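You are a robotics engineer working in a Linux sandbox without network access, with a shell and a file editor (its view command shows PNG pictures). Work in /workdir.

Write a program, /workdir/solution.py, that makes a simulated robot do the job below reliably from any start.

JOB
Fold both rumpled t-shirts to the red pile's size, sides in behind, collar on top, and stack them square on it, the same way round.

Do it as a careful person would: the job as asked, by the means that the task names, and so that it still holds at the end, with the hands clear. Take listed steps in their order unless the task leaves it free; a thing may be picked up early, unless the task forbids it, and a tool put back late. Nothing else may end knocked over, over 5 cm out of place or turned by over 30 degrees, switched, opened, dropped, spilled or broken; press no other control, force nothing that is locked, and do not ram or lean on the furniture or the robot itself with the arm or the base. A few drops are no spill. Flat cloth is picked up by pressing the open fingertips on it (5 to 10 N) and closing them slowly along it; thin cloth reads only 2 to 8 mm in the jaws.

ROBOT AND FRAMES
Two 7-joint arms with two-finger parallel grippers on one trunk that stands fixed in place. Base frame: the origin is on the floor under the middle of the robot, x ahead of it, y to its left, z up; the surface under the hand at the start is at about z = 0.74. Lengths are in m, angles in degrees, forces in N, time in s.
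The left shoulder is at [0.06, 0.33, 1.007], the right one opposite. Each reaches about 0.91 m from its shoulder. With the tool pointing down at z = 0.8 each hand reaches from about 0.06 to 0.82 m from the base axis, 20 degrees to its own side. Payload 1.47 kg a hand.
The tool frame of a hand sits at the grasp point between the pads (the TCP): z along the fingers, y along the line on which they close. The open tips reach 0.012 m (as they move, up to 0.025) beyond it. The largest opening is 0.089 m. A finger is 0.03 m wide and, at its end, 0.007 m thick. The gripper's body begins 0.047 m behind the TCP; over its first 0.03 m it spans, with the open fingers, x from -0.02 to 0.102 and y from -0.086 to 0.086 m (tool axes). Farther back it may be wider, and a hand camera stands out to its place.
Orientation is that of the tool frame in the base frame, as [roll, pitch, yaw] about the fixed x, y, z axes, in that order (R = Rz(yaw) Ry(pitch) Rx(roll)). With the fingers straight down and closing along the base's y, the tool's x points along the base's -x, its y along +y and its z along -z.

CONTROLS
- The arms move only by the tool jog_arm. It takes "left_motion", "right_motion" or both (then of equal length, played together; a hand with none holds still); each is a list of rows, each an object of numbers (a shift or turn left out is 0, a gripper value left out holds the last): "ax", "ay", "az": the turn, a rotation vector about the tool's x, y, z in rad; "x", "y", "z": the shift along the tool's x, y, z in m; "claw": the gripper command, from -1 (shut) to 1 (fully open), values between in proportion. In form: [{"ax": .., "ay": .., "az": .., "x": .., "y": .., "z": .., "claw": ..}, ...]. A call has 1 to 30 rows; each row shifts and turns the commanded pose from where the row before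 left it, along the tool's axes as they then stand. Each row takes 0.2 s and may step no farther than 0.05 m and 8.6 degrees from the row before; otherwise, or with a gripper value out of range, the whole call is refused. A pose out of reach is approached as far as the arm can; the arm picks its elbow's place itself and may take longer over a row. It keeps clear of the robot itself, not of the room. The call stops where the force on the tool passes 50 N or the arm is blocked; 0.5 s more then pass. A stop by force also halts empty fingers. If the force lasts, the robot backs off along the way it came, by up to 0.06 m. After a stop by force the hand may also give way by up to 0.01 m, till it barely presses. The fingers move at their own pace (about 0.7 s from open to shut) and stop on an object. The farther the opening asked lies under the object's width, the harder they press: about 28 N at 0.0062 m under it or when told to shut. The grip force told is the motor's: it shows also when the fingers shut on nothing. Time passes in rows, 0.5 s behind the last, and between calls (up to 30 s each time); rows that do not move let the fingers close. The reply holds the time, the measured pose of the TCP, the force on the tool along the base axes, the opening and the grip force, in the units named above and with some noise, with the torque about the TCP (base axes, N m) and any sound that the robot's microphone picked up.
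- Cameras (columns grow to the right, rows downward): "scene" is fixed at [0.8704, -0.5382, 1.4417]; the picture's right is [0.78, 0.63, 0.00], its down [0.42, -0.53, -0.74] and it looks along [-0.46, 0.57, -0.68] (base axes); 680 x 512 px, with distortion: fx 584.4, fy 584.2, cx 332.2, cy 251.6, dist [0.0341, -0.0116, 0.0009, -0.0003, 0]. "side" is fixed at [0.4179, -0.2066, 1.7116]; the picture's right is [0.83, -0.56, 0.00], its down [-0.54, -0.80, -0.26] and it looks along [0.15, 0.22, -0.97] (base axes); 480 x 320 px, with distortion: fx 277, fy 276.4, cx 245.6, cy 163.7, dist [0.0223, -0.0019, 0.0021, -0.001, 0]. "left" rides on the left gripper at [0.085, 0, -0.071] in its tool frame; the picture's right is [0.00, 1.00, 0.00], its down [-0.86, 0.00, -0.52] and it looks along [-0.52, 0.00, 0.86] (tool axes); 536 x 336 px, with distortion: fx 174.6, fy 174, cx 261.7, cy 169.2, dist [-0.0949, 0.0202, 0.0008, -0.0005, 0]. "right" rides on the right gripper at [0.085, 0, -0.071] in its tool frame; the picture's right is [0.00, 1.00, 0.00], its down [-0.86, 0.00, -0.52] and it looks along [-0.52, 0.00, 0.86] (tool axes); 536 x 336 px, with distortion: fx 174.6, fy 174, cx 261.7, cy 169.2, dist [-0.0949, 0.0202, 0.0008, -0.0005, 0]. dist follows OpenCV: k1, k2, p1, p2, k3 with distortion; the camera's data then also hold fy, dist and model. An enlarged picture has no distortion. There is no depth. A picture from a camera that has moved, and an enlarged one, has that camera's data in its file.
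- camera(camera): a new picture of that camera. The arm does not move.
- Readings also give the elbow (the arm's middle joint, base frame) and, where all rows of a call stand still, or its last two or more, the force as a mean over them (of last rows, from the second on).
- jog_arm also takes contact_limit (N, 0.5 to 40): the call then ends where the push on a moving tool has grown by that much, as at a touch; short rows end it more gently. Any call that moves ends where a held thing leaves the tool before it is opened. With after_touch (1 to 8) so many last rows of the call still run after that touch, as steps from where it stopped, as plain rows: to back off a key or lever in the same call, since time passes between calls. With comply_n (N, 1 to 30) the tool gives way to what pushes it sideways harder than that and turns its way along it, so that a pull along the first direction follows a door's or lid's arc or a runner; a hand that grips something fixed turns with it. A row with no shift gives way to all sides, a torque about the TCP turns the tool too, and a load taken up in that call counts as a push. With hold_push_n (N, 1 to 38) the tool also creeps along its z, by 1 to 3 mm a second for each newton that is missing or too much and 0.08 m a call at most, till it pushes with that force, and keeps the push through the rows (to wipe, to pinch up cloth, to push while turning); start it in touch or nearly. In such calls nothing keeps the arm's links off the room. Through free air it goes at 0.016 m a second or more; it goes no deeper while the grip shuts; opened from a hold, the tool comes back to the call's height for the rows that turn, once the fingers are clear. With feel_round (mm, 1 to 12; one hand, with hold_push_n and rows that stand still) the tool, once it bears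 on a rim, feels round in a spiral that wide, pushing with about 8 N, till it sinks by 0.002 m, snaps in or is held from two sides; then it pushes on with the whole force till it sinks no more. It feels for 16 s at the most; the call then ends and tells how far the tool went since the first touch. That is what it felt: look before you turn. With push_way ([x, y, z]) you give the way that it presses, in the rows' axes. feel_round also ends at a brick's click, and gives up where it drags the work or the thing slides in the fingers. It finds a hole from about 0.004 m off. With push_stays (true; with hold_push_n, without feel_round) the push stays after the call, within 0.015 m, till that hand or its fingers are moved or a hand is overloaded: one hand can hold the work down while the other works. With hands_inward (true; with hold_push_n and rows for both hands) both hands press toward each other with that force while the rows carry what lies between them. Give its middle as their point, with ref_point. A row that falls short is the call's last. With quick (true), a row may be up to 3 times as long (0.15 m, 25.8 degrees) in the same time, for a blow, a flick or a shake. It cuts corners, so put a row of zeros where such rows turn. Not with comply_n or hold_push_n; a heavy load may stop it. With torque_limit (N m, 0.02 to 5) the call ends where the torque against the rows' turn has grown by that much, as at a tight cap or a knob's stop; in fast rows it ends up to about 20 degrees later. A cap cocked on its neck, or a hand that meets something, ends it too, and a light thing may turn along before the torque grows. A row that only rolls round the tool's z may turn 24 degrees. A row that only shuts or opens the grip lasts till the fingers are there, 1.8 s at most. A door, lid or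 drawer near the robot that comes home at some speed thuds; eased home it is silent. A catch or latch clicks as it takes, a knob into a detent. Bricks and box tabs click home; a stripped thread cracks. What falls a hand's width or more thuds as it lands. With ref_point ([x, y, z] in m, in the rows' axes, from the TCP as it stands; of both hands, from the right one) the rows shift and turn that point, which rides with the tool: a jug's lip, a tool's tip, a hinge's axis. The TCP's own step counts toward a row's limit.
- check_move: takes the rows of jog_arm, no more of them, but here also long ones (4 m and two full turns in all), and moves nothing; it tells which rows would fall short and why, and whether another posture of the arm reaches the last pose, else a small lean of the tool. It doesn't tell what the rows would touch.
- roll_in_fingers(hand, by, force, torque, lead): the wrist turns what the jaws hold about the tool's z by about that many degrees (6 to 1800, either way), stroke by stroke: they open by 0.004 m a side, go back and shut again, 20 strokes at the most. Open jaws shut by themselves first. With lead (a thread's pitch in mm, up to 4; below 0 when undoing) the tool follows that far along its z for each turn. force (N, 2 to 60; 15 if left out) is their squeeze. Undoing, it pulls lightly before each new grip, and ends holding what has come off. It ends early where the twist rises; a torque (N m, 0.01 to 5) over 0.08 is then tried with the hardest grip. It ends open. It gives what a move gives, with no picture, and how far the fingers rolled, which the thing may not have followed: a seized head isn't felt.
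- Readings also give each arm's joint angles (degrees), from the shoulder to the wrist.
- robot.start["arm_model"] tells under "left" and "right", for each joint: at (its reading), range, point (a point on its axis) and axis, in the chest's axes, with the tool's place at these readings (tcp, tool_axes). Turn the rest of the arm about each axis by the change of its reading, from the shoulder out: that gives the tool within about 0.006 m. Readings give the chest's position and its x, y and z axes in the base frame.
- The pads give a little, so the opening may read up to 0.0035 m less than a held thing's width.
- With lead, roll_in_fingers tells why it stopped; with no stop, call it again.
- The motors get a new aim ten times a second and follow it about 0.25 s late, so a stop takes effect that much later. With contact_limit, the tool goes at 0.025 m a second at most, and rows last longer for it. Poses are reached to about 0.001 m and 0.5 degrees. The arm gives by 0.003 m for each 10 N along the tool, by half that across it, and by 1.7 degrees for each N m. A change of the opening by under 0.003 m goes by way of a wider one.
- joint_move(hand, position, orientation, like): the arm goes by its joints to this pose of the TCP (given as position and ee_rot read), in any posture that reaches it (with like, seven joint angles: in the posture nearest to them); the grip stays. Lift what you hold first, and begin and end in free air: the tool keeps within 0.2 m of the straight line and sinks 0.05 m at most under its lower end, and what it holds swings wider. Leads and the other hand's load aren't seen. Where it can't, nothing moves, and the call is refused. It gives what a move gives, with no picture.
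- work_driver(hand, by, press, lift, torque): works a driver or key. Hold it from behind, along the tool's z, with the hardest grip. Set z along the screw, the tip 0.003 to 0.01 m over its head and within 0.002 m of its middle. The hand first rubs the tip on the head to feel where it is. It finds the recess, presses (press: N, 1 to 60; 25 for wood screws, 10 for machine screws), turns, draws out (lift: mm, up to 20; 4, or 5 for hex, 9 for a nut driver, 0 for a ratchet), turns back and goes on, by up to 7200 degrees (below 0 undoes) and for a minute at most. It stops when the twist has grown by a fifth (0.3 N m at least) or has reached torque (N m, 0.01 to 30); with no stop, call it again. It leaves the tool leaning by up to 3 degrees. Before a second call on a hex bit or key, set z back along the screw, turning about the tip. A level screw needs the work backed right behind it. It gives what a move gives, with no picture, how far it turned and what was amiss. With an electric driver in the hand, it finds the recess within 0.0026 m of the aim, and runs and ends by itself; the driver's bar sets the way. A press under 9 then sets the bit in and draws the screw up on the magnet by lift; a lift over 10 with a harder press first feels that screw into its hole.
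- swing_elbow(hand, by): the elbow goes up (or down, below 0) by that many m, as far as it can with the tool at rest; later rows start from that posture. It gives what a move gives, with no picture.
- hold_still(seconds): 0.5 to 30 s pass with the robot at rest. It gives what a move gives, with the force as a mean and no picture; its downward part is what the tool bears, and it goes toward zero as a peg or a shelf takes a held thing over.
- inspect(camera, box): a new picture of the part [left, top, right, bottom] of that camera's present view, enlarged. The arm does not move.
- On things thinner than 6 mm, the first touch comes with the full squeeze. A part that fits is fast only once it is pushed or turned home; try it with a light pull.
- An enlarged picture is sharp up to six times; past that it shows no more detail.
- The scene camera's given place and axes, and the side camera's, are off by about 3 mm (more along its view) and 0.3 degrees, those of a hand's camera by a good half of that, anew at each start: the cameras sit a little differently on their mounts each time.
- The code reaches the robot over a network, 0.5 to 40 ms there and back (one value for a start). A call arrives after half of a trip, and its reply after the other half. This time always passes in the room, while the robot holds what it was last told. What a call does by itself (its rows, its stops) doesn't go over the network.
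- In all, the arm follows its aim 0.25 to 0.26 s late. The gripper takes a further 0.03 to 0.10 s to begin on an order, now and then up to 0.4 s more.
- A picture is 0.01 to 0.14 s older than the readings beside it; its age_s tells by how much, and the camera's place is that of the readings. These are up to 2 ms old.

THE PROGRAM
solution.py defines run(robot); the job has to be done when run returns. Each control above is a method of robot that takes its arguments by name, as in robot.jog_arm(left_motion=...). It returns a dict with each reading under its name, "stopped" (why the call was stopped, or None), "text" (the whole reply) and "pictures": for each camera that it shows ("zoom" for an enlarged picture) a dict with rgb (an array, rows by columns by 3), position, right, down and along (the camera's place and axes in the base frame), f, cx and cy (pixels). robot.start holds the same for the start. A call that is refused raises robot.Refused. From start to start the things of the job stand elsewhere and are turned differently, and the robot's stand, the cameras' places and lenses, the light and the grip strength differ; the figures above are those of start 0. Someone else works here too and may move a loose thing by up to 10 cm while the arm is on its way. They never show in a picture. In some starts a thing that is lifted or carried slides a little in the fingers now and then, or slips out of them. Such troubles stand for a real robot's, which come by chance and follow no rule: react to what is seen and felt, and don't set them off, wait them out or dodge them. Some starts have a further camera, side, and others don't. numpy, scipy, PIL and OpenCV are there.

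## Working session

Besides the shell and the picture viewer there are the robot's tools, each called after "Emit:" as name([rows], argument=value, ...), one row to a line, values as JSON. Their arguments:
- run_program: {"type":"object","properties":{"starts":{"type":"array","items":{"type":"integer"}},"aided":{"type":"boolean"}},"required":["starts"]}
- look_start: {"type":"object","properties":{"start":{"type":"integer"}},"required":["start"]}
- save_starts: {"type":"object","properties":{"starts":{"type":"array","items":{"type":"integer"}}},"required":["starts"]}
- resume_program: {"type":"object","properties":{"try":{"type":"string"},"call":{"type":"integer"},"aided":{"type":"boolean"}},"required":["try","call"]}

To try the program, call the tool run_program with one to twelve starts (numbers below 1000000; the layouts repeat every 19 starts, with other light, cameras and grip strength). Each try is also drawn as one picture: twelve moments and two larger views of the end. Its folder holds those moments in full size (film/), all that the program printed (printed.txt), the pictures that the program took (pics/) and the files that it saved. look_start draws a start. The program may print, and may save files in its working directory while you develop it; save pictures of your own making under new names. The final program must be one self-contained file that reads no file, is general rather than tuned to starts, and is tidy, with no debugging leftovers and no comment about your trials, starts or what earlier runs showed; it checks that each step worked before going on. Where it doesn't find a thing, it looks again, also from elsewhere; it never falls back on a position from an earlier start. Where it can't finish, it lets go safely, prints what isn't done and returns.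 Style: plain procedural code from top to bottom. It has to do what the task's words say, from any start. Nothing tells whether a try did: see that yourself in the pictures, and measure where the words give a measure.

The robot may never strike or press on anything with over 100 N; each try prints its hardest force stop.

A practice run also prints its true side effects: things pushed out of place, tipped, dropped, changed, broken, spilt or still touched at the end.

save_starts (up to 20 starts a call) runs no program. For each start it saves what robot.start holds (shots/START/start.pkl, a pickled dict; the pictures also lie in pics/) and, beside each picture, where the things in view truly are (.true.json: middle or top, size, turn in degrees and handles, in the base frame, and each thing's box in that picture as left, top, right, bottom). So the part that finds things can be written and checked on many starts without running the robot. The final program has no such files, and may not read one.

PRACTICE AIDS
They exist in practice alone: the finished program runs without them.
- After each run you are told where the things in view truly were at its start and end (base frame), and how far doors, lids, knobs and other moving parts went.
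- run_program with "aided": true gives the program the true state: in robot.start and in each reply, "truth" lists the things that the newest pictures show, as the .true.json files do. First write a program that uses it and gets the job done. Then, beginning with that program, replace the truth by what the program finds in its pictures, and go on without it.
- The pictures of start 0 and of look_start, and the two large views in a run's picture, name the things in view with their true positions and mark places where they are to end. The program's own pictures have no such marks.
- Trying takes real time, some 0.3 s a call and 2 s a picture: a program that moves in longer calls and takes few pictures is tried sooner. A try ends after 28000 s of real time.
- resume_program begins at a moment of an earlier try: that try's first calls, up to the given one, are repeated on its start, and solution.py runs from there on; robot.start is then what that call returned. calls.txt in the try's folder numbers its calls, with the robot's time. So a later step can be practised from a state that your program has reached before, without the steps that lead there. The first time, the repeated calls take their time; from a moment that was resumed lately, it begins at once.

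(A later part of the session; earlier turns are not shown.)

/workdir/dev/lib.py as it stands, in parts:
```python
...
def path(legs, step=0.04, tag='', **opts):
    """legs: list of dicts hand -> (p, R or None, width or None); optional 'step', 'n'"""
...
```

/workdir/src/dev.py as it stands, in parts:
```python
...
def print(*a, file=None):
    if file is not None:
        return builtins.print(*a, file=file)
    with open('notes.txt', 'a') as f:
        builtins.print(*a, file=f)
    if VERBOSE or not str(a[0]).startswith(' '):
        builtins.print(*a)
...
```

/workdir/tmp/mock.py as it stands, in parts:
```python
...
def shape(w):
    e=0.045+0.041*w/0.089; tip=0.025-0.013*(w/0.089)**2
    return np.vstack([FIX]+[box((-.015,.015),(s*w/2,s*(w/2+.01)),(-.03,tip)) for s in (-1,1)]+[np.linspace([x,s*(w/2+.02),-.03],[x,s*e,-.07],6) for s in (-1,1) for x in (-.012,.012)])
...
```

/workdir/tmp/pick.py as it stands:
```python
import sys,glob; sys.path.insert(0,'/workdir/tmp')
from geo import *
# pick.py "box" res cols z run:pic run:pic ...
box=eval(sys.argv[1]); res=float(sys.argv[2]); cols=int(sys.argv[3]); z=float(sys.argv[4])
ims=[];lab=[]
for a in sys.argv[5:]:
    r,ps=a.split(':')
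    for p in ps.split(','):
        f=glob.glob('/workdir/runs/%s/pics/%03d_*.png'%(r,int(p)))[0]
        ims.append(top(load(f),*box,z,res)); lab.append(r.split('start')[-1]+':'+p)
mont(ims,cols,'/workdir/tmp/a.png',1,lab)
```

```bash
cd /workdir; tail -42 runs/031_start900013/log.txt | cut -c1-170; echo; grep -B22 -A6 '!.*short\|! .*reach' runs/031_start1010/log.txt | cut -c1-220 | head -50
```

```text
jog_arm 28 t=334.7 real=3401
    l [0.475, 0.249, 0.201, 30.076, -0.044, -9.938] F=[1.0, 1.0, -0.5] w=0.0887 q=[-102, 26, 115, 128, -15, 62, 52]
    r [0.617, -0.019, 0.199, 0.1, -0.2, -0.1] F=[0.0, -0.3, 0.0] w=0.0889 q=[37, 36, -12, 68, 7, 77, 25]
jog_arm 1 t=336.2 real=3402
    l [0.476, 0.25, 0.217, 30.173, 0.11, -9.975] F=[0.2, -0.6, 0.2] w=0.0887 q=[-103, 27, 117, 126, -16, 64, 52]
    r [0.617, -0.02, 0.213, 0.0, -0.3, -0.1] F=[0.2, -0.3, 0.5] w=0.0889 q=[37, 36, -12, 66, 7, 79, 25]
jog_arm 1 t=337.4 real=3404
    l [0.476, 0.25, 0.216, 30.173, 0.11, -9.975] F=[0.7, -0.2, 0.8] w=0.0402 q=[-103, 27, 116, 126, -16, 64, 52]
    r [0.617, -0.019, 0.215, 0.0, -0.2, -0.1] F=[0.1, 0.2, -0.5] w=0.0399 q=[37, 36, -12, 66, 7, 80, 26]
jog_arm 1 t=338.2 real=3404
    l [0.475, 0.248, 0.216, 30.173, 0.11, -9.975] F=[0.0, -0.6, 0.6] w=0.0402 q=[-103, 27, 117, 126, -16, 64, 53]
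    r [0.616, -0.019, 0.214, 0.0, -0.2, -0.1] F=[-0.6, -0.2, 0.6] w=0.0399 q=[37, 35, -12, 66, 7, 79, 26]
jog_arm 1 t=339.4 real=3406
    l [0.476, 0.281, 0.216, 30.002, -0.456, -10.049] F=[-0.1, 0.1, 0.5] w=0.0883 q=[-106, 28, 116, 126, -16, 66, 49]
    r [0.617, -0.019, 0.213, 0.5, -0.199, -0.102] F=[0.0, -0.2, 0.2] w=0.0885 q=[37, 36, -12, 66, 7, 79, 25]
joint_move right t=341.2 real=3408
    l [0.476, 0.281, 0.216, 29.994, -0.37, -10.0] F=[-0.8, 0.6, 0.7] w=0.0883 q=[-106, 28, 116, 126, -16, 66, 49]
    r [0.66, -0.528, 0.22, 2.808, -8.118, -1.89] F=[-0.7, -0.5, -0.2] w=0.0885 q=[-15, 45, -3, 47, -2, 95, -20]
camera right t=-1.0 real=3410
jog_arm 4 t=342.8 real=3412
    l [0.476, 0.281, 0.216, 29.994, -0.37, -10.0] F=[0.1, -0.1, -0.4] w=0.0883 q=[-106, 28, 116, 126, -16, 66, 49]
    r [0.659, -0.527, 0.079, 2.689, -11.991, -0.465] F=[0.1, -0.6, 0.0] w=0.0885 q=[-15, 51, -2, 59, -2, 81, -19]
jog_arm 3 t=346.9 real=3416
    l [0.476, 0.281, 0.216, 29.994, -0.37, -10.0] F=[-0.2, -0.2, -0.9] w=0.0883 q=[-106, 28, 116, 126, -16, 66, 49]
    r [0.66, -0.527, -0.008, 2.689, -12.091, -0.469] F=[-0.8, 0.0, 0.9] w=0.0885 q=[-15, 57, -2, 63, -2, 71, -19]
jog_arm 7 t=349.6 real=3477
    l [0.476, 0.281, 0.216, 29.994, -0.37, -10.0] F=[-1.0, 0.1, -0.3] w=0.0883 q=[-106, 28, 116, 126, -16, 66, 49]
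    r [0.538, -0.529, -0.01, 2.689, -12.091, -0.469] F=[-0.2, 0.3, 0.0] w=0.0885 q=[-17, 35, -4, 104, -3, 53, -21]
jog_arm 6 t=351.3 real=3479
    l [0.476, 0.281, 0.216, 29.994, -0.37, -10.0] F=[-0.2, -0.4, -0.4] w=0.0883 q=[-106, 28, 116, 126, -16, 66, 49]
    r [0.572, -0.526, 0.159, 2.632, -11.974, -0.846] F=[-0.4, -0.3, 0.0] w=0.0885 q=[-16, 27, -4, 86, -3, 78, -21]
joint_move left t=354.5 real=3482
    l [0.501, 0.28, 0.291, -45.0, -0.071, -0.071] F=[-0.5, -0.6, -0.1] w=0.0883 q=[7, -7, 0, 110, 0, 77, -38]
    r [0.573, -0.526, 0.16, 2.642, -11.969, -0.947] F=[0.4, 0.7, -0.2] w=0.0885 q=[-16, 27, -4, 86, -3, 78, -21]
joint_move right t=355.8 real=3483
    l [0.5, 0.279, 0.29, -45.0, -0.212, -0.071] F=[0.6, -0.2, -0.3] w=0.0883 q=[7, -7, 0, 110, 0, 77, -38]
    r [0.501, -0.53, 0.455, 0.099, 0.3, -0.199] F=[-0.1, -0.2, -0.5] w=0.0885 q=[-20, 11, -5, 61, 1, 108, -25]
camera right t=-1.0 real=3485
inspect right t=-1.0 real=3487
joint_move right t=358.5 real=3490
    l [0.5, 0.28, 0.29, -45.0, -0.212, -0.071] F=[0.2, 0.6, -0.4] w=0.0883 q=[7, -7, 0, 110, 0, 77, -38]
    r [0.5, -0.421, 0.29, 0.1, 0.0, -0.1] F=[-0.6, 0.1, 0.4] w=0.0885 q=[-12, -6, 0, 109, 0, 77, -12]

    r [0.718, -0.282, 0.061, -92.6, 0.018, 0.4] F=[0.1, -0.2, -0.4] w=0.0295 q=[5, 46, -1, 74, 1, 60, 96]
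jog_arm 2 t=137.8 real=1297
    l [0.656, -0.002, 0.011, -92.8, -0.095, 0.105] F=[-0.6, 0.4, 0.3] w=0.0305 q=[28, 56, 1, 64, -1, 60, -63]
    r [0.718, -0.283, 0.012, -92.6, 0.095, -0.104] F=[0.8, -0.6, -0.7] w=0.0295 q=[5, 50, -2, 75, 1, 55, 96]
jog_arm 3 t=139.1 real=1324
    l [0.656, -0.005, 0.003, -92.299, 0.184, -0.408] F=[0.3, 0.1, 2.1] w=0.0305 q=[28, 56, 1, 65, -1, 58, -62]
    r [0.719, -0.283, 0.002, -92.601, -0.313, -0.286] F=[0.3, 0.7, 2.8] w=0.0295 q=[5, 52, -2, 74, 1, 55, 96]
jog_arm 1 t=139.9 real=1339
    l [0.656, -0.005, 0.003, -92.299, 0.184, -0.408] F=[0.4, 0.3, 3.5] w=0.0305 q=[28, 56, 1, 65, -1, 58, -62]
    r [0.72, -0.283, 0.002, -92.601, -0.313, -0.286] F=[-1.1, -0.9, 5.1] w=0.0300 q=[5, 52, -2, 73, 1, 55, 96]
jog_arm 1 t=140.6 real=1351
    l [0.656, -0.005, 0.002, -92.299, 0.184, -0.408] F=[-2.4, 0.6, 5.8] w=0.0305 q=[28, 57, 1, 64, -1, 59, -62]
    r [0.72, -0.283, 0.002, -92.601, -0.313, -0.286] F=[-1.1, 0.3, 4.5] w=0.0300 q=[5, 52, -2, 73, 1, 55, 96]
jog_arm 1 t=141.8 real=1370
    l [0.656, -0.006, 0.002, -92.3, 0.084, -0.404] F=[0.2, 0.2, 2.9] w=0.0026 q=[28, 57, 1, 64, -1, 59, -62]
    r [0.718, -0.283, 0.002, -92.601, -0.413, -0.282] F=[-0.3, 0.2, 2.8] w=0.0021 q=[5, 51, -2, 74, 1, 55, 96]
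jog_arm 1 t=143.3 real=1391
    l [0.656, -0.005, 0.013, -92.3, 0.084, -0.404] F=[-0.6, 0.2, -0.1] w=0.0026 q=[28, 56, 2, 65, -1, 60, -62]
    r [0.72, -0.283, 0.013, -92.601, -0.413, -0.282] F=[-0.5, -0.3, -0.1] w=0.0021 q=[5, 51, -2, 73, 1, 57, 96]
jog_arm 19 t=148.0 real=1503
    l [0.475, 0.003, 0.047, -92.977, 20.124, -0.024] F=[-0.2, 0.1, 0.4] w=0.0252 q=[54, 17, -14, 130, -27, 21, -27]
    r [0.404, -0.271, 0.032, -92.53, 23.624, 0.089] F=[-0.5, 0.1, -0.9] w=0.0251 q=[-54, -10, 51, 166, -70, -9, 163]
    ! right hand out of reach, approached as far as the arm can: row 15 (row 15: the arm can't take that pose from this posture; short by 0.024 m and 3.0 degrees)
jog_arm 1 t=149.0 real=1507
    l [0.476, 0.003, 0.061, -92.978, 20.224, -0.03] F=[-0.2, -0.1, -0.5] w=0.0252 q=[54, 15, -13, 129, -26, 23, -28]
    r [0.404, -0.271, 0.047, -92.608, 23.52, -0.042] F=[-0.3, 0.6, 0.7] w=0.0251 q=[-5, -12, 4, 169, -55, -1, 147]
jog_arm 1 t=150.2 real=1509
    l [0.475, 0.003, 0.061, -92.978, 20.224, -0.03] F=[0.2, -0.5, 0.6] w=0.0391 q=[54, 15, -13, 129, -26, 23, -28]
    r [0.405, -0.271, 0.048, -92.609, 23.62, -0.046] F=[0.7, -0.8, -0.6] w=0.0397 q=[-4, -12, 3, 169, -54, -1, 146]
```

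```bash
cd /workdir; python3 tmp/pick.py "(0.2,0.8,-0.45,0.5)" 0.0016 3 0.746 031_start800015:178,209,229 ; cp tmp/a.png tmp/b.png; L=$(ls runs/031_start200026/pics | grep zoom.png | sed -n 3,6p | cut -c1-3 | tr '\n' ',' | sed 's/,$//');  python3 tmp/pick.py "(0.3,0.8,-0.55,0.1)" 0.00146 4 0.746 031_start200026:$L; python3 - <<'E'
import cv2,numpy as np
a,b=cv2.imread('tmp/b.png'),cv2.imread('tmp/a.png'); w=max(a.shape[1],b.shape[1])
cv2.imwrite('tmp/a.png',np.vstack([np.pad(i,((0,0),(0,w-i.shape[1]),(0,0))) for i in (a,b)]))
E
```

```text
(no output)
```

View /workdir/tmp/a.png

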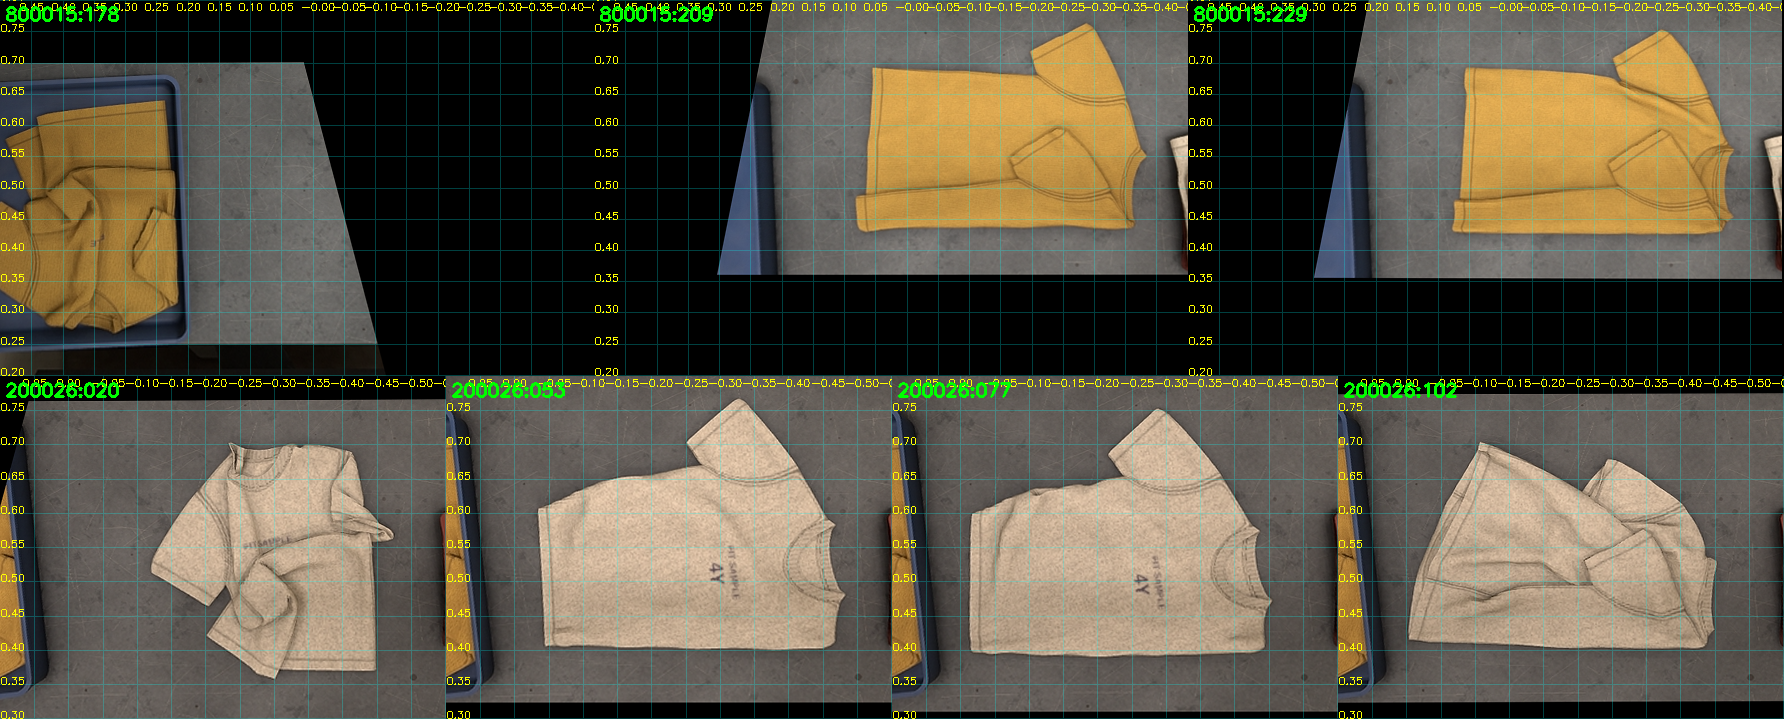

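```bash
cd /workdir; cat > tmp/pin.py <<'E'
import sys,glob,re,os
for pat in sys.argv[1:]:
  for r in sorted(glob.glob('/workdir/runs/'+pat)):
    L=open(r+'/log.txt').read().split('\n'); N=open(r+('/notes.txt' if os.path.exists(r+'/notes.txt') else '/printed.txt')).read().split('\n')
    ev=[];prev={'l':1,'r':1}
    for l in L:
        m=re.match(r'    ([lr]) (\[.*?\]) F=.* w=(\S+)',l)
        if m:
            h=m.group(1); w=float(m.group(3)); p=eval(m.group(2))
            if prev[h]>0.02 and w<0.02: ev.append((h,p,w))
            prev[h]=w
    spans=[l.split()[1:] for l in N if l.startswith('   span')]; sl=[l[19:40] for l in N if 'far side' in l]
    l=[e for e in ev if e[0]=='l'][0]; rr=[e for e in ev if e[0]=='r'][0]
    print(r.split('start')[-1].rjust(7),'L%2d'%(int(r.split('start')[-1])%19),'left',[round(x,3) if i<3 else round(x) for i,x in enumerate(l[1])],l[2],'right',[round(x) for x in rr[1][3:]],spans[0],sl[:1])
E
python3 tmp/pin.py '026_*' '031_*'; grep -h 'laid' runs/031_*/notes.txt | grep -v 'cuff \[0.3[5-9]\|cuff \[0.2' | sed 's/.*tips//' | cut -c1-40 | tr '\n' ' '
```

```text
    247 L 0 left [0.462, -0.328, 0.009, -24, 15, -7] 0.0036 right [-4, 0, 0] ['0.379', '0.0031', '0.0045'] []
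    248 L 1 left [0.335, -0.281, 0.009, 3, 0, 0] 0.0038 right [3, 0, 0] ['0.375', '0.0033', '0.0041'] []
    249 L 2 left [0.254, -0.26, 0.009, -7, 0, 0] 0.0042 right [-7, 0, 0] ['0.380', '0.0042', '0.0035'] []
    251 L 4 left [0.398, -0.286, 0.01, -16, 0, 0] 0.0053 right [-16, 0, 0] ['0.380', '0.0033', '0.0038'] []
    253 L 6 left [0.271, -0.345, 0.01, -13, 0, 0] 0.0038 right [-12, 0, 0] ['0.379', '0.0038', '0.0042'] []
    256 L 9 left [0.271, -0.245, 0.01, -7, 0, 0] 0.0035 right [-7, 0, 0] ['0.380', '0.0035', '0.0042'] []
    257 L10 left [0.279, -0.373, 0.01, -26, 7, -4] 0.004 right [-1, 0, 0] ['0.379', '0.004', '0.0043'] []
    258 L11 left [0.468, -0.285, 0.009, -17, 7, -2] 0.0036 right [-17, 0, 0] ['0.381', '0.0034', '0.0036'] []
    259 L12 left [0.408, -0.262, 0.009, -11, 0, 0] 0.0038 right [-10, 0, 0] ['0.381', '0.0038', '0.0043'] []
    260 L13 left [0.394, -0.389, 0.009, -43, 15, -14] 0.0036 right [2, 0, 0] ['0.380', '0.0037', '0.0034'] []
    264 L17 left [0.262, -0.395, 0.009, -73, 3, -10] 0.005 right [2, 0, 0] ['0.363', '0.005', '0.0037'] []
    265 L18 left [0.337, -0.352, 0.009, -18, 9, -3] 0.0037 right [-2, 0, 0] ['0.378', '0.0037', '0.0033'] []
 100034 L18 left [0.338, -0.354, 0.003, -13, 9, -3] 0.0045 right [-3, 0, 0] ['0.382', '0.0045', '0.0031'] [' -0.004 0.012 cuff 0.']
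  10023 L10 left [0.281, -0.372, 0.003, -26, 7, -4] 0.0103 right [-1, 0, 0] ['0.378', '0.004', '0.0039'] [' -0.004 0.009 cuff 0.']
   1010 L 3 left [0.384, -0.354, 0.003, -19, 14, -5] 0.0031 right [11, 0, 0] ['0.377', '0.0031', '0.0036'] [' -0.003 0.011 cuff 0.']
 200026 L13 left [0.39, -0.39, 0.003, -38, 16, -13] 0.003 right [2, 0, 0] ['0.379', '0.0027', '0.0035'] [' -0.003 0.030 cuff 0.']
 300024 L14 left [0.366, -0.276, 0.002, -3, 0, 0] 0.0039 right [-3, 0, 0] ['0.381', '0.0039', '0.0039'] [' -0.002 0.006 cuff 0.']
 400007 L 0 left [0.464, -0.334, 0.003, -19, 17, -7] 0.005 right [-4, 0, 0] ['0.381', '0.0033', '0.0036'] [' -0.003 0.009 cuff 0.']
 500013 L 9 left [0.267, -0.246, 0.002, -6, 0, 0] 0.0041 right [-7, 1, 0] ['0.383', '0.0037', '0.0039'] [' -0.002 0.005 cuff 0.']
   5024 L 8 left [0.28, -0.263, 0.002, -20, 0, 0] 0.0042 right [-20, 0, 0] ['0.381', '0.0037', '0.004'] [' -0.002 0.007 cuff 0.']
 600016 L15 left [0.332, -0.332, 0.002, -9, 2, 0] 0.0042 right [-9, 0, 0] ['0.383', '0.0034', '0.0035'] [' -0.003 0.008 cuff 0.']
 700023 L 6 left [0.272, -0.347, 0.003, -12, 0, 0] 0.0058 right [-12, 0, 0] ['0.376', '0.0032', '0.0039'] [' -0.004 0.010 cuff 0.']
 800015 L 1 left [0.335, -0.28, 0.002, 3, 0, 0] 0.0043 right [3, 0, 0] ['0.380', '0.004', '0.0035'] [' -0.003 0.007 cuff 0.']
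 900013 L 2 left [0.254, -0.263, 0.002, -7, 0, 0] 0.0048 right [-8, 0, 0] ['0.380', '0.0044', '0.004'] [' -0.003 0.008 cuff 0.']
 [[0.025, 0.004], [0.132, 0.0]] cuff [0.  [[0.018, 0.012], [0.124, 0.0]] cuff [0.  [[0.031, 0.006], [0.136, 0.0]] cuff [0.  [[0.022, 0.008], [0.126, 0.0]] cuff [0.  [[0.026, 0.003], [0.129, 0.0]] cuff [0.  [[0.025, 0.0], [0.13, 0.003]] cuff [0.3  [[0.022, 0.011], [0.126, 0.0]] cuff [0.  [[0.031, 0.006], [0.138, 0.0]] cuff [0.  [[0.029, 0.008], [0.134, 0.0]] cuff [0.  [[0.03, 0.003], [0.134, 0.0]] cuff [0.3  [[0.033, 0.003], [0.141, 0.0]] cuff [0.  [[0.026, 0.007], [0.135, 0.0]] cuff [0.  [[0.018, 0.009], [0.124, 0.0]] cuff [0.  [[0.03, 0.005], [0.137, 0.0]] cuff [0.3  [[0.023, 0.007], [0.128, 0.0]] cuff [0.  [[0.027, 0.006], [0.134, 0.0]] cuff [0.  [[0.023, 0.005], [0.134, 0.0]] cuff [0.  [[0.032, 0.005], [0.137, 0.0]] cuff [0.  [[0.022, 0.008], [0.127, 0.0]] cuff [0.  [[0.028, 0.005], [0.137, 0.0]] cuff [0.  [[0.003, 0.019], [0.112, 0.0]] cuff [0.  [[0.026, 0.002], [0.133, 0.0]] cuff [0.  [[0.03, 0.007], [0.137, 0.0]] cuff [0.3  [[0.022, 0.005], [0.127, 0.0]] cuff [0. 
```

```bash
cd /workdir && cat src/main.py | sed -n 1,420p
```

```text
"""Folds the cream and the yellow t-shirt and stacks them on the red pile.

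Each shirt is hung up by the line on which one side is to be folded and laid face down, which
flattens it and folds that side behind. The other side is folded in on the table and the collar end
is folded over onto the hem. The pile is slid to where both hands reach, the folded shirt is laid on
it, and the pile is slid back.

A hand's "spot" is [x, y, height of the fingertips over the table, yaw, lean toward x, lean toward y].
At yaw 0 the fingers close along the base's y and the hand's camera is on the far side.
"""
import cv2
import numpy as np
from scipy.spatial.transform import Rotation
from scipy.stats import theilslopes

TABLE = 0.74
BASKET_FLOOR = 0.005
BASKET_RIM = 0.05
PILE_HEIGHT = 0.042
LAYER = 0.018               # what a folded shirt adds to the pile
SHIRT_LENGTH = 0.455
HELD_LENGTH = 0.398         # between the hands, when they hold a shirt taut by hem and shoulder
HEM_FLAP = 0.057            # how much of the hem is folded in on each side
SHOULDER_MARGIN = 0.031     # from the collar to a hand that holds the shoulder
PUSH_HEIGHT = -0.0095       # fully open fingers are shorter, so their tips then just clear the table
SHIRTS = {'cream': (0.55, -0.2), 'yellow': (0.55, 0.25)}    # where to look first

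HANDS = ('left', 'right')
OTHER = {'left': 'right', 'right': 'left'}
SHOULDER = {'left': np.array([0.06, 0.33, 1.007]), 'right': np.array([0.06, -0.33, 1.007])}
PARKED = {'left': [0.5, 0.28, 0.29, -45, 0, 0], 'right': [0.5, -0.42, 0.29, 0, 0, 0]}
OPEN = 0.089

RES = 0.0015                # cell size of the top views
GX, GY = np.meshgrid(np.arange(0.1, 1.0, RES), np.arange(-0.9, 0.7, RES), indexing='ij')

readings = {}
table = {'edge': 0.4}       # the x from which on there is table; measured at the beginning


class Setback(Exception):
    """A step did not go as planned."""


# ---------------------------------------------------------------- plane geometry

def unit(degrees):
    return np.array([np.cos(np.radians(degrees)), np.sin(np.radians(degrees))])


def heading(vector):
    return np.degrees(np.arctan2(vector[1], vector[0]))


def wrap(degrees):
    return (degrees + 180) % 360 - 180


def turned(points, degrees):
    return np.asarray(points) @ np.array([unit(degrees), unit(degrees + 90)])


def middle(ring):
    moments = cv2.moments(ring.astype('f4'))
    return np.array([moments['m10'], moments['m01']]) / moments['m00']


def farthest(points, degrees):
    if len(points) == 0:
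        raise Setback('the outline is not that of a shirt')
    return points[np.argmax(points @ unit(degrees))]


def x_range(ring, y):
    cut = ring[abs(ring[:, 1] - y) < 0.005]
    return farthest(cut, 180)[0], farthest(cut, 0)[0]


def y_range(ring, x):
    cut = ring[abs(ring[:, 0] - x) < 0.005]
    return farthest(cut, -90)[1], farthest(cut, 90)[1]


# ---------------------------------------------------------------- reading pictures

def project(picture, points):
    """Column and row of base-frame points, and whether they show clear of the hand's own fingers."""
    offset = points - picture['position']
    depth = np.maximum(offset @ picture['along'], 1e-3)
    x, y = offset @ picture['right'] / depth, offset @ picture['down'] / depth
    r2 = np.minimum(x * x + y * y, 4)
    seen = (r2 < 4) & ((y < 0.15) | ((abs(x) < 0.32) & (y < 0.55)))
    if 'dist' in picture:
        k1, k2, p1, p2, k3 = picture['dist']
        gain = 1 + k1 * r2 + k2 * r2 ** 2 + k3 * r2 ** 3
        x, y = (x * gain + 2 * p1 * x * y + p2 * (r2 + 2 * x * x),
                y * gain + p1 * (r2 + 2 * y * y) + 2 * p2 * x * y)
    u, v = picture['f'] * x + picture['cx'], picture.get('fy', picture['f']) * y + picture['cy']
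    rows, columns = picture['rgb'].shape[:2]
    return u, v, seen & (u >= 0) & (u <= columns - 1) & (v >= 0) & (v <= rows - 1)


def top_view(picture, height):
    """The picture laid onto the level plane at that height, with a mask for each kind of thing."""
    u, v, seen = project(picture, np.stack([GX, GY, np.full_like(GX, TABLE + height)], -1))
    rgb = cv2.remap(picture['rgb'].astype('f4'), u.astype('f4'), v.astype('f4'), cv2.INTER_LINEAR,
                    borderMode=cv2.BORDER_REPLICATE)
    r, g, b = cv2.split(cv2.GaussianBlur(rgb, (0, 0), 0.8) + 4)
    view = {'height': height, 'seen': seen, 'light': np.log(r), 'warmth': np.log(r) + 2.5 * np.log(r / b)}
    view['rgb'] = rgb  #D
    view['red'] = seen & (r > 1.65 * g) & (r > 35)
    view['blue'] = seen & (b > 1.2 * r) & (b > 16)
    view['yellow'] = seen & (b < 0.62 * g) & (r > 55) & ~view['red']
    view['basket'] = mask_of(view, ('blue', 'yellow'), 21)
    plain = seen & ~(view['red'] | view['blue'] | view['yellow'])
    around = plain & (GX > table['edge'] + 0.01) & (GY < 0.4)
    grey = np.percentile(view['warmth'][around], 20) if around.any() else np.inf
    view['cream'] = plain & (((view['warmth'] > grey + 0.68) & (r > 60)) | (g > 240))
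    return view


def mask_of(view, kinds, gap):
    """Where things of these kinds show, with gaps of up to so many cells closed."""
    return cv2.morphologyEx(np.any([view[kind] for kind in kinds], 0).astype('u1'), cv2.MORPH_CLOSE, np.ones((gap, gap)))


def outline(view, kinds, near):
    """The outline of the patch of these kinds nearest to a place, anticlockwise and evenly spaced, or None."""
    mask = cv2.morphologyEx(mask_of(view, kinds, 3), cv2.MORPH_OPEN, np.ones((4, 4)))
    rings = []
    for contour in cv2.findContours(mask, cv2.RETR_EXTERNAL, cv2.CHAIN_APPROX_NONE)[0]:
        if 0.015 < cv2.contourArea(contour) * RES ** 2 < 0.2:
            columns, rows = contour[:, 0].T
            rings.append(np.c_[GX[rows, columns], GY[rows, columns]])
    if not rings:
        return None
    ring = min(rings, key=lambda r: np.linalg.norm(middle(r) - near))
    ring = (np.roll(ring, 1, 0) + ring + np.roll(ring, -1, 0)) / 3
    if cv2.contourArea(ring.astype('f4'), True) < 0:
        ring = ring[::-1]
    ring = np.vstack([ring, ring[:1]])
    run_length = np.r_[0, np.cumsum(np.linalg.norm(np.diff(ring, axis=0), axis=1))]
    at = np.arange(0, run_length[-1], RES)
    return np.c_[np.interp(at, run_length, ring[:, 0]), np.interp(at, run_length, ring[:, 1])]


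def sample(image, corner, along, across, first, second):
    """The part of a top view that lies these two ranges of distance along and across from a corner."""
    s, t = np.meshgrid(np.arange(*first, RES), np.arange(*second, RES), indexing='ij')
    cells = ((corner + s[..., None] * along + t[..., None] * across - [GX[0, 0], GY[0, 0]]) / RES).astype('f4')
    return cv2.remap(image.astype('f4'), cells[..., 1], cells[..., 0], cv2.INTER_LINEAR)


def bends(ring, arm):
    """How sharply the outline turns at each point, in degrees; outward corners are positive."""
    n = round(arm / RES)
    return wrap(heading((np.roll(ring, -n, 0) - ring).T) - heading((ring - np.roll(ring, n, 0)).T))


def straight_run(ring, start, way):
    """Direction and length of the straight piece of outline that begins at that index."""
    edge = ring[(start + way * np.arange(4, 170)) % len(ring)]
    n = 12
    while n < len(edge) and abs((edge[:n] - edge[0]) @ unit(heading(edge[n] - edge[0]) + 90)).max() < 0.004:
        n += 2
    return unit(heading(edge[max(n - 8, 10)] - edge[0])), (n + 2) * RES


def stitch_depth(view, corner, along, inward):
    """How much darker than its surroundings the darkest line is that runs just inside an edge."""
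    profile = sample(view['light'], corner, along, inward, (0.025, 0.085), (0.004, 0.034)).mean(0)
    return (np.minimum(profile[:-6], profile[6:]) - profile[3:-3]).max()


def hem_corners(view, ring):
    """Square corners where a stitched edge meets a plain one, as (place, way of the hem, way of the side), best first."""
    bend = bends(ring, 0.024)
    found = []
    for i in np.flatnonzero((bend > 60) & (bend >= np.max([np.roll(bend, k) for k in range(-12, 13)], 0))):
        ways, lengths = zip(straight_run(ring, i, 1), straight_run(ring, i, -1))
        if abs(ways[0] @ ways[1]) < 0.4:
            stitch = [stitch_depth(view, ring[i], ways[k], ways[1 - k]) for k in (0, 1)]
            k = int(np.argmax(stitch))
            score = 2 * min(lengths[k], 0.14) + min(lengths[1 - k], 0.14) + 2 * min(stitch[k] - stitch[1 - k], 0.04)
            found.append((score, ring[i], ways[k], ways[1 - k]))
    return [corner[1:] for corner in sorted(found, key=lambda corner: -corner[0])]


def rumpled_holds(view, ring):
    """The two ends, on hem and shoulder, of the fold line of a rumpled shirt's flattest side."""
    for corner, hem, side in hem_corners(view, ring):
        sense = np.sign(wrap(heading(hem) - heading(side)))
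        up = unit(heading(side + turned(hem, -90 * sense)))
        inward = turned(up, 90 * sense)
        rise, depth = (ring - corner) @ up, (ring - corner) @ inward
        top = (depth > 0) & (depth < 0.16) & (rise > 0.28)
        if not top.any():
            continue
        collar_tip = np.argmax(np.where(top, ring @ turned(up, -10 * sense), -np.inf))
        line = depth[collar_tip] - SHOULDER_MARGIN if depth[collar_tip] > 0.085 else 0.065
        shoulder = top & (abs(depth - line) < 0.005)
        if shoulder.any():
            return corner + HEM_FLAP * hem + 0.014 * up, corner + line * inward + (rise[shoulder].max() - 0.02) * up
    raise Setback('no hem corner shows')


def squared(ring):
    """The turn of a laid-out shirt's near edge, and its outline turned so that this edge runs along y."""
    low, high = ring[:, 1].min(), ring[:, 1].max()
    ys = low + (high - low) * np.linspace(0.18, 0.9, 12)
    turn = -np.degrees(np.arctan(theilslopes([x_range(ring, y)[0] for y in ys], ys)[0]))
    return turn, turned(ring, -turn)


def laid_parts(view, ring):
    """The landmarks of a shirt laid out with its collar to the right and its folded side near, in its squared frame."""
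    turn, flat = squared(ring)
    top, bottom = flat[:, 1].min(), flat[:, 1].max()
    near, far = np.median([x_range(flat, bottom - back) for back in np.linspace(0.05, 0.18, 6)], 0)
    far_tip = farthest(flat, -74)
    near_tip = farthest(flat[abs(flat[:, 0] - far_tip[0] + 0.107) < 0.025], -95)
    collar = (near_tip + far_tip) / 2
    chest = sample(view['warmth'], turned(collar, turn), unit(turn), unit(turn + 90), (-0.05, 0.05), (0.09, 0.21))
    parts = {'turn': turn, 'flat': flat, 'near': near, 'collar': collar, 'far_tip': far_tip,
             'hem_corner': farthest(flat, 55), 'cuff': farthest(flat[flat[:, 1] < top + 0.25], -15),
             'face_up': np.mean(chest < np.median(chest) - 0.3) > 0.012}
    corner = parts['hem_corner']
    hem_slant, side_slant = y_range(flat, corner[0] - 0.06)[1] - corner[1], x_range(flat, corner[1] - 0.06)[1] - corner[0]
    parts['far_side_flat'] = abs(hem_slant) < 0.015 and abs(side_slant) < 0.018 and parts['cuff'][0] - far > 0.056
    parts['neat'] = (parts['far_side_flat'] and bottom - top > 0.42 and 0.235 < far - near < 0.28
                     and 0.06 < collar[0] - near < 0.12 and far_tip[0] - near_tip[0] > 0.08
                     and abs(far_tip[1] - near_tip[1]) < 0.03)
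    print('   far side: slants %.3f %.3f cuff %.3f' % (hem_slant, side_slant, parts['cuff'][0] - far), parts['far_side_flat'])  #D
    print('   laid: turn %.1f length %.3f width %.3f near %.3f hem %.3f tips' % (turn, bottom - top, far - near, near, bottom), np.round([near_tip - [near, top], far_tip - [near, top]], 3).tolist(), 'cuff', np.round(parts['cuff'] - [near, top], 3), 'print %.4f %.4f' % (np.mean(chest < np.median(chest) - 0.3), np.mean(chest < np.median(chest) - 0.45)), 'neat', parts['neat'])  #D
    return parts


def laid_holds(parts, far_side):
    """The two ends, on hem and shoulder, of the fold line on the far or the near side of a laid-out shirt."""
    hem_x = parts['hem_corner'][0] - HEM_FLAP if far_side else parts['near'] + 0.012
    shoulder_x = parts['far_tip'][0] + SHOULDER_MARGIN if far_side else hem_x
    return turned([[hem_x, y_range(parts['flat'], hem_x)[1] - 0.014],
                   [shoulder_x, y_range(parts['flat'], shoulder_x)[0] + 0.02]], parts['turn'])


def table_edge(picture):
    view = top_view(picture, 0)
    below = abs(GY[0] - picture['position'][1]) < 0.12
    light = np.median(view['light'][view['seen'] & (GX > 0.5) & (abs(GY - picture['position'][1]) < 0.3)])
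    dark = (np.percentile(view['light'][:, below], 30, axis=1) < light - 0.6) & (GX[:, 0] < 0.5)
    return GX[dark, 0].max(initial=GX[0, 0])


def turn_between(earlier, later):
    """By how many degrees an outline has turned."""
    profiles = []
    for ring in (earlier, later):
        spokes = ring - middle(ring)
        profiles.append(np.interp(np.arange(360), heading(spokes.T), np.linalg.norm(spokes, axis=1), period=360))
    return min(range(-40, 41), key=lambda turn: abs(np.roll(profiles[0], turn) - profiles[1]).mean())


# ---------------------------------------------------------------- moving the arms

def command(robot, name, **arguments):
    reply = getattr(robot, name)(**arguments)
    readings.update(reply)
    dev_log(name, arguments, reply)  #D
    return reply


def tool_pose(spot):
    x, y, height, yaw, lean_x, lean_y = spot
    upright = Rotation.from_euler('yz', [180, yaw - 180], degrees=True)
    axes = (Rotation.from_rotvec(np.radians([lean_y, -lean_x, 0])) * upright).as_matrix()
    return np.array([x, y, TABLE + height + 0.01 * abs(axes[2, 0])]) - 0.025 * axes[:, 2], axes


def spot_of(hand):
    axes = Rotation.from_euler('xyz', readings[hand + '_ee_rot'], degrees=True).as_matrix()
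    lean = unit(heading(axes[:, 2])) * np.degrees(np.arccos(min(-axes[2, 2], 1)))
    yaw = heading(Rotation.from_rotvec(np.radians([-lean[1], lean[0], 0])).apply(axes[:, 0]))
    x, y, z = readings[hand + '_position'] + 0.025 * axes[:, 2]
    return np.array([x, y, z - TABLE - 0.01 * abs(axes[2, 0]), yaw, *lean])


def shifted(spot, x=0.0, y=0.0, height=0.0):
    return np.add(spot, [x, y, height, 0, 0, 0])


def wrist_at(spot):
    """Where the wrist is when the hand is at that spot, and the way in which the fingers point."""
    lean = np.radians(np.hypot(spot[4], spot[5]))
    fingers = np.array([*unit(heading(spot[4:])) * np.sin(lean), -np.cos(lean)])
    return np.array([spot[0], spot[1], TABLE + spot[2]]) - 0.272 * fingers, fingers


def reaches(hand, spot):
    """Whether the arm's wrist can be where this spot needs it, with a little to spare."""
    wrist, fingers = wrist_at(spot)
    along = (wrist - SHOULDER[hand]) @ fingers
    return np.hypot(along, np.linalg.norm(wrist - SHOULDER[hand] - along * fingers) - 0.075) < 0.638


def within_reach(hand, spot):
    """The spot, with the fingers leaning outward as far as the arm needs."""
    outward = unit(heading(spot[:2] - SHOULDER[hand][:2]))
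    for extra in range(56):
        leaning = np.add(spot, [0, 0, 0, 0, *extra * outward])
        if reaches(hand, leaning):
            return leaning
    raise Setback('the %s hand does not reach to %s' % (hand, np.round(spot[:2], 2)))


def pinch_spot(hand, point, floor, yaw, least_lean=0):
    """The spot nearest to that yaw and to upright at which both fingertips touch the floor, clear of the other shoulder."""
    choices = [(lean + 0.3 * abs(turn), [*point, floor, yaw + turn, *lean * unit(yaw + turn)])
               for turn in range(-90, 91, 5) for lean in range(least_lean, 54, 2)]
    for _, spot in sorted(choices):
        if reaches(hand, spot) and np.linalg.norm((wrist_at(spot)[0] - SHOULDER[OTHER[hand]])[:2]) > 0.185:
            return np.array(spot)
    raise Setback('the %s hand does not reach to %s' % (hand, np.round(point, 2)))


def jog_rows(start, goal, count):
    poses = [tool_pose(spot) for spot in np.linspace(start, goal, count + 1)]
    return np.array([[*axes.T @ (after - before), *Rotation.from_matrix(axes.T @ next_axes).as_rotvec()]
                     for (before, axes), (after, next_axes) in zip(poses, poses[1:])])


def move(robot, *legs, step=0.04, **options):
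    """Goes through the legs, each a spot for one or both hands and perhaps an opening and a least number of rows.

    Tells whether a contact limit ended the move.
    """
    at = {hand: spot_of(hand) for hand in HANDS if any(hand in leg for leg in legs)}
    motion = {hand: [] for hand in at}
    for leg in legs:
        goal = {hand: within_reach(hand, np.array(leg[hand], float)) if hand in leg else at[hand] for hand in at}
        count = max(leg.get('rows', 1), *(int(np.linalg.norm((goal[hand] - at[hand])[:3]) / step) for hand in at))
        while True:
            rows = {hand: jog_rows(at[hand], goal[hand], count) for hand in at}
            shift, turn = np.linalg.norm(np.vstack(list(rows.values())).reshape(-1, 2, 3), axis=2).max(0)
            if shift <= step and turn <= 0.145:
                break
            count += 1
        claw = {'claw': 2 * leg['opening'] / OPEN - 1} if 'opening' in leg else {}
        for hand in at:
            motion[hand] += [dict(zip(('x', 'y', 'z', 'ax', 'ay', 'az'), row), **claw) for row in rows[hand].tolist()]
        at = goal
    for first in range(0, max(map(len, motion.values())), 30):
        reply = command(robot, 'jog_arm', **{hand + '_motion': motion[hand][first:first + 30] for hand in at}, **options)
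        if reply['stopped'] and 'contact_limit' in options:
            return True
        if reply['stopped']:
            raise Setback(reply['stopped'])
    for hand in at:
        if np.linalg.norm((spot_of(hand) - at[hand])[:3]) > 0.02:
            raise Setback('the %s hand fell short' % hand)
    return False


def fly(robot, hand, spot):
    """Takes an empty hand through free air to a spot, with the elbow up."""
    if np.allclose(spot_of(hand), spot, atol=[0.004] * 3 + [2] * 3):
        return
    position, axes = tool_pose(within_reach(hand, np.array(spot, float)))
    side = 1 if hand == 'left' else -1
    bearing = heading(position - SHOULDER[hand])
    posture = np.array([-side * bearing, 10, 0, 90, 0, 80, wrap(side * (spot[3] - bearing))])
    try:
        reply = command(robot, 'joint_move', hand=hand, position=position.tolist(), like=posture.tolist(),
                        orientation=Rotation.from_matrix(axes).as_euler('xyz', degrees=True).tolist())
    except robot.Refused as refusal:
        raise Setback('the %s hand has no way to %s: %s' % (hand, np.round(spot[:2], 2), refusal)) from refusal
    if reply['stopped']:
        raise Setback(reply['stopped'])


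def holding(hand):
    return 0.0008 < readings[hand + '_width'] < 0.02


def pinch(robot, spots, opening):
    """Presses the open fingertips on the cloth, closes them along it and lifts it a little."""
    def raised(places, height, **more):
        return dict({hand: shifted(spot, height=height) for hand, spot in places.items()}, **more)
    move(robot, raised(spots, 0.06, opening=opening))
    if move(robot, raised(spots, 0.012), contact_limit=8):
        raise Setback('something hard lies under the fingers')
    move(robot, raised(spots, 0.006), raised(spots, 0.001, rows=2))
    for _ in range(4):
        light = {hand: spot_of(hand) for hand in spots if readings[hand + '_contact_force'][2] < 4}
        if not light:
            break
        move(robot, raised(light, -0.0015))
    pressed = {hand: spot_of(hand) for hand in spots}
    print('   pressed', [(round(float(pressed[hand][2]), 4), readings[hand + '_contact_force'][2]) for hand in spots])  #D
    move(robot, raised(pressed, 0.002, opening=0))
    for _ in range(3):
        if all(readings[hand + '_width'] < 0.007 for hand in spots):
            break
        command(robot, 'hold_still', seconds=0.5)
    move(robot, raised(pressed, 0.012))
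    print('   widths', [readings[hand + '_width'] for hand in spots])  #D
    for hand in spots:
        if not holding(hand):
            raise Setback('the %s hand missed the cloth' % hand)


def let_go(robot):
    """Lays down whatever is held, opens both hands and takes them up and apart."""
    at = {hand: spot_of(hand) for hand in HANDS}
    drop = max([at[hand][2] - 0.09 for hand in HANDS if holding(hand)] + [0])
    drag = min(drop, max(min(at[hand][0] for hand in HANDS) - table['edge'] - 0.05, 0), 0.25)
    low = {hand: shifted(at[hand], x=-drag, height=-drop if holding(hand) and drop else 0.015) for hand in HANDS}
    high = {hand: shifted(low[hand], height=max(0.2 - low[hand][2], 0)) for hand in HANDS}
    gap = np.clip(0.3 - (high['left'][1] - high['right'][1]), 0, 0.4)
    apart = {'left': shifted(high['left'], y=gap), 'right': high['right'], 'opening': OPEN}
    for leg in (low, dict(low, opening=0.04), high, apart):
```

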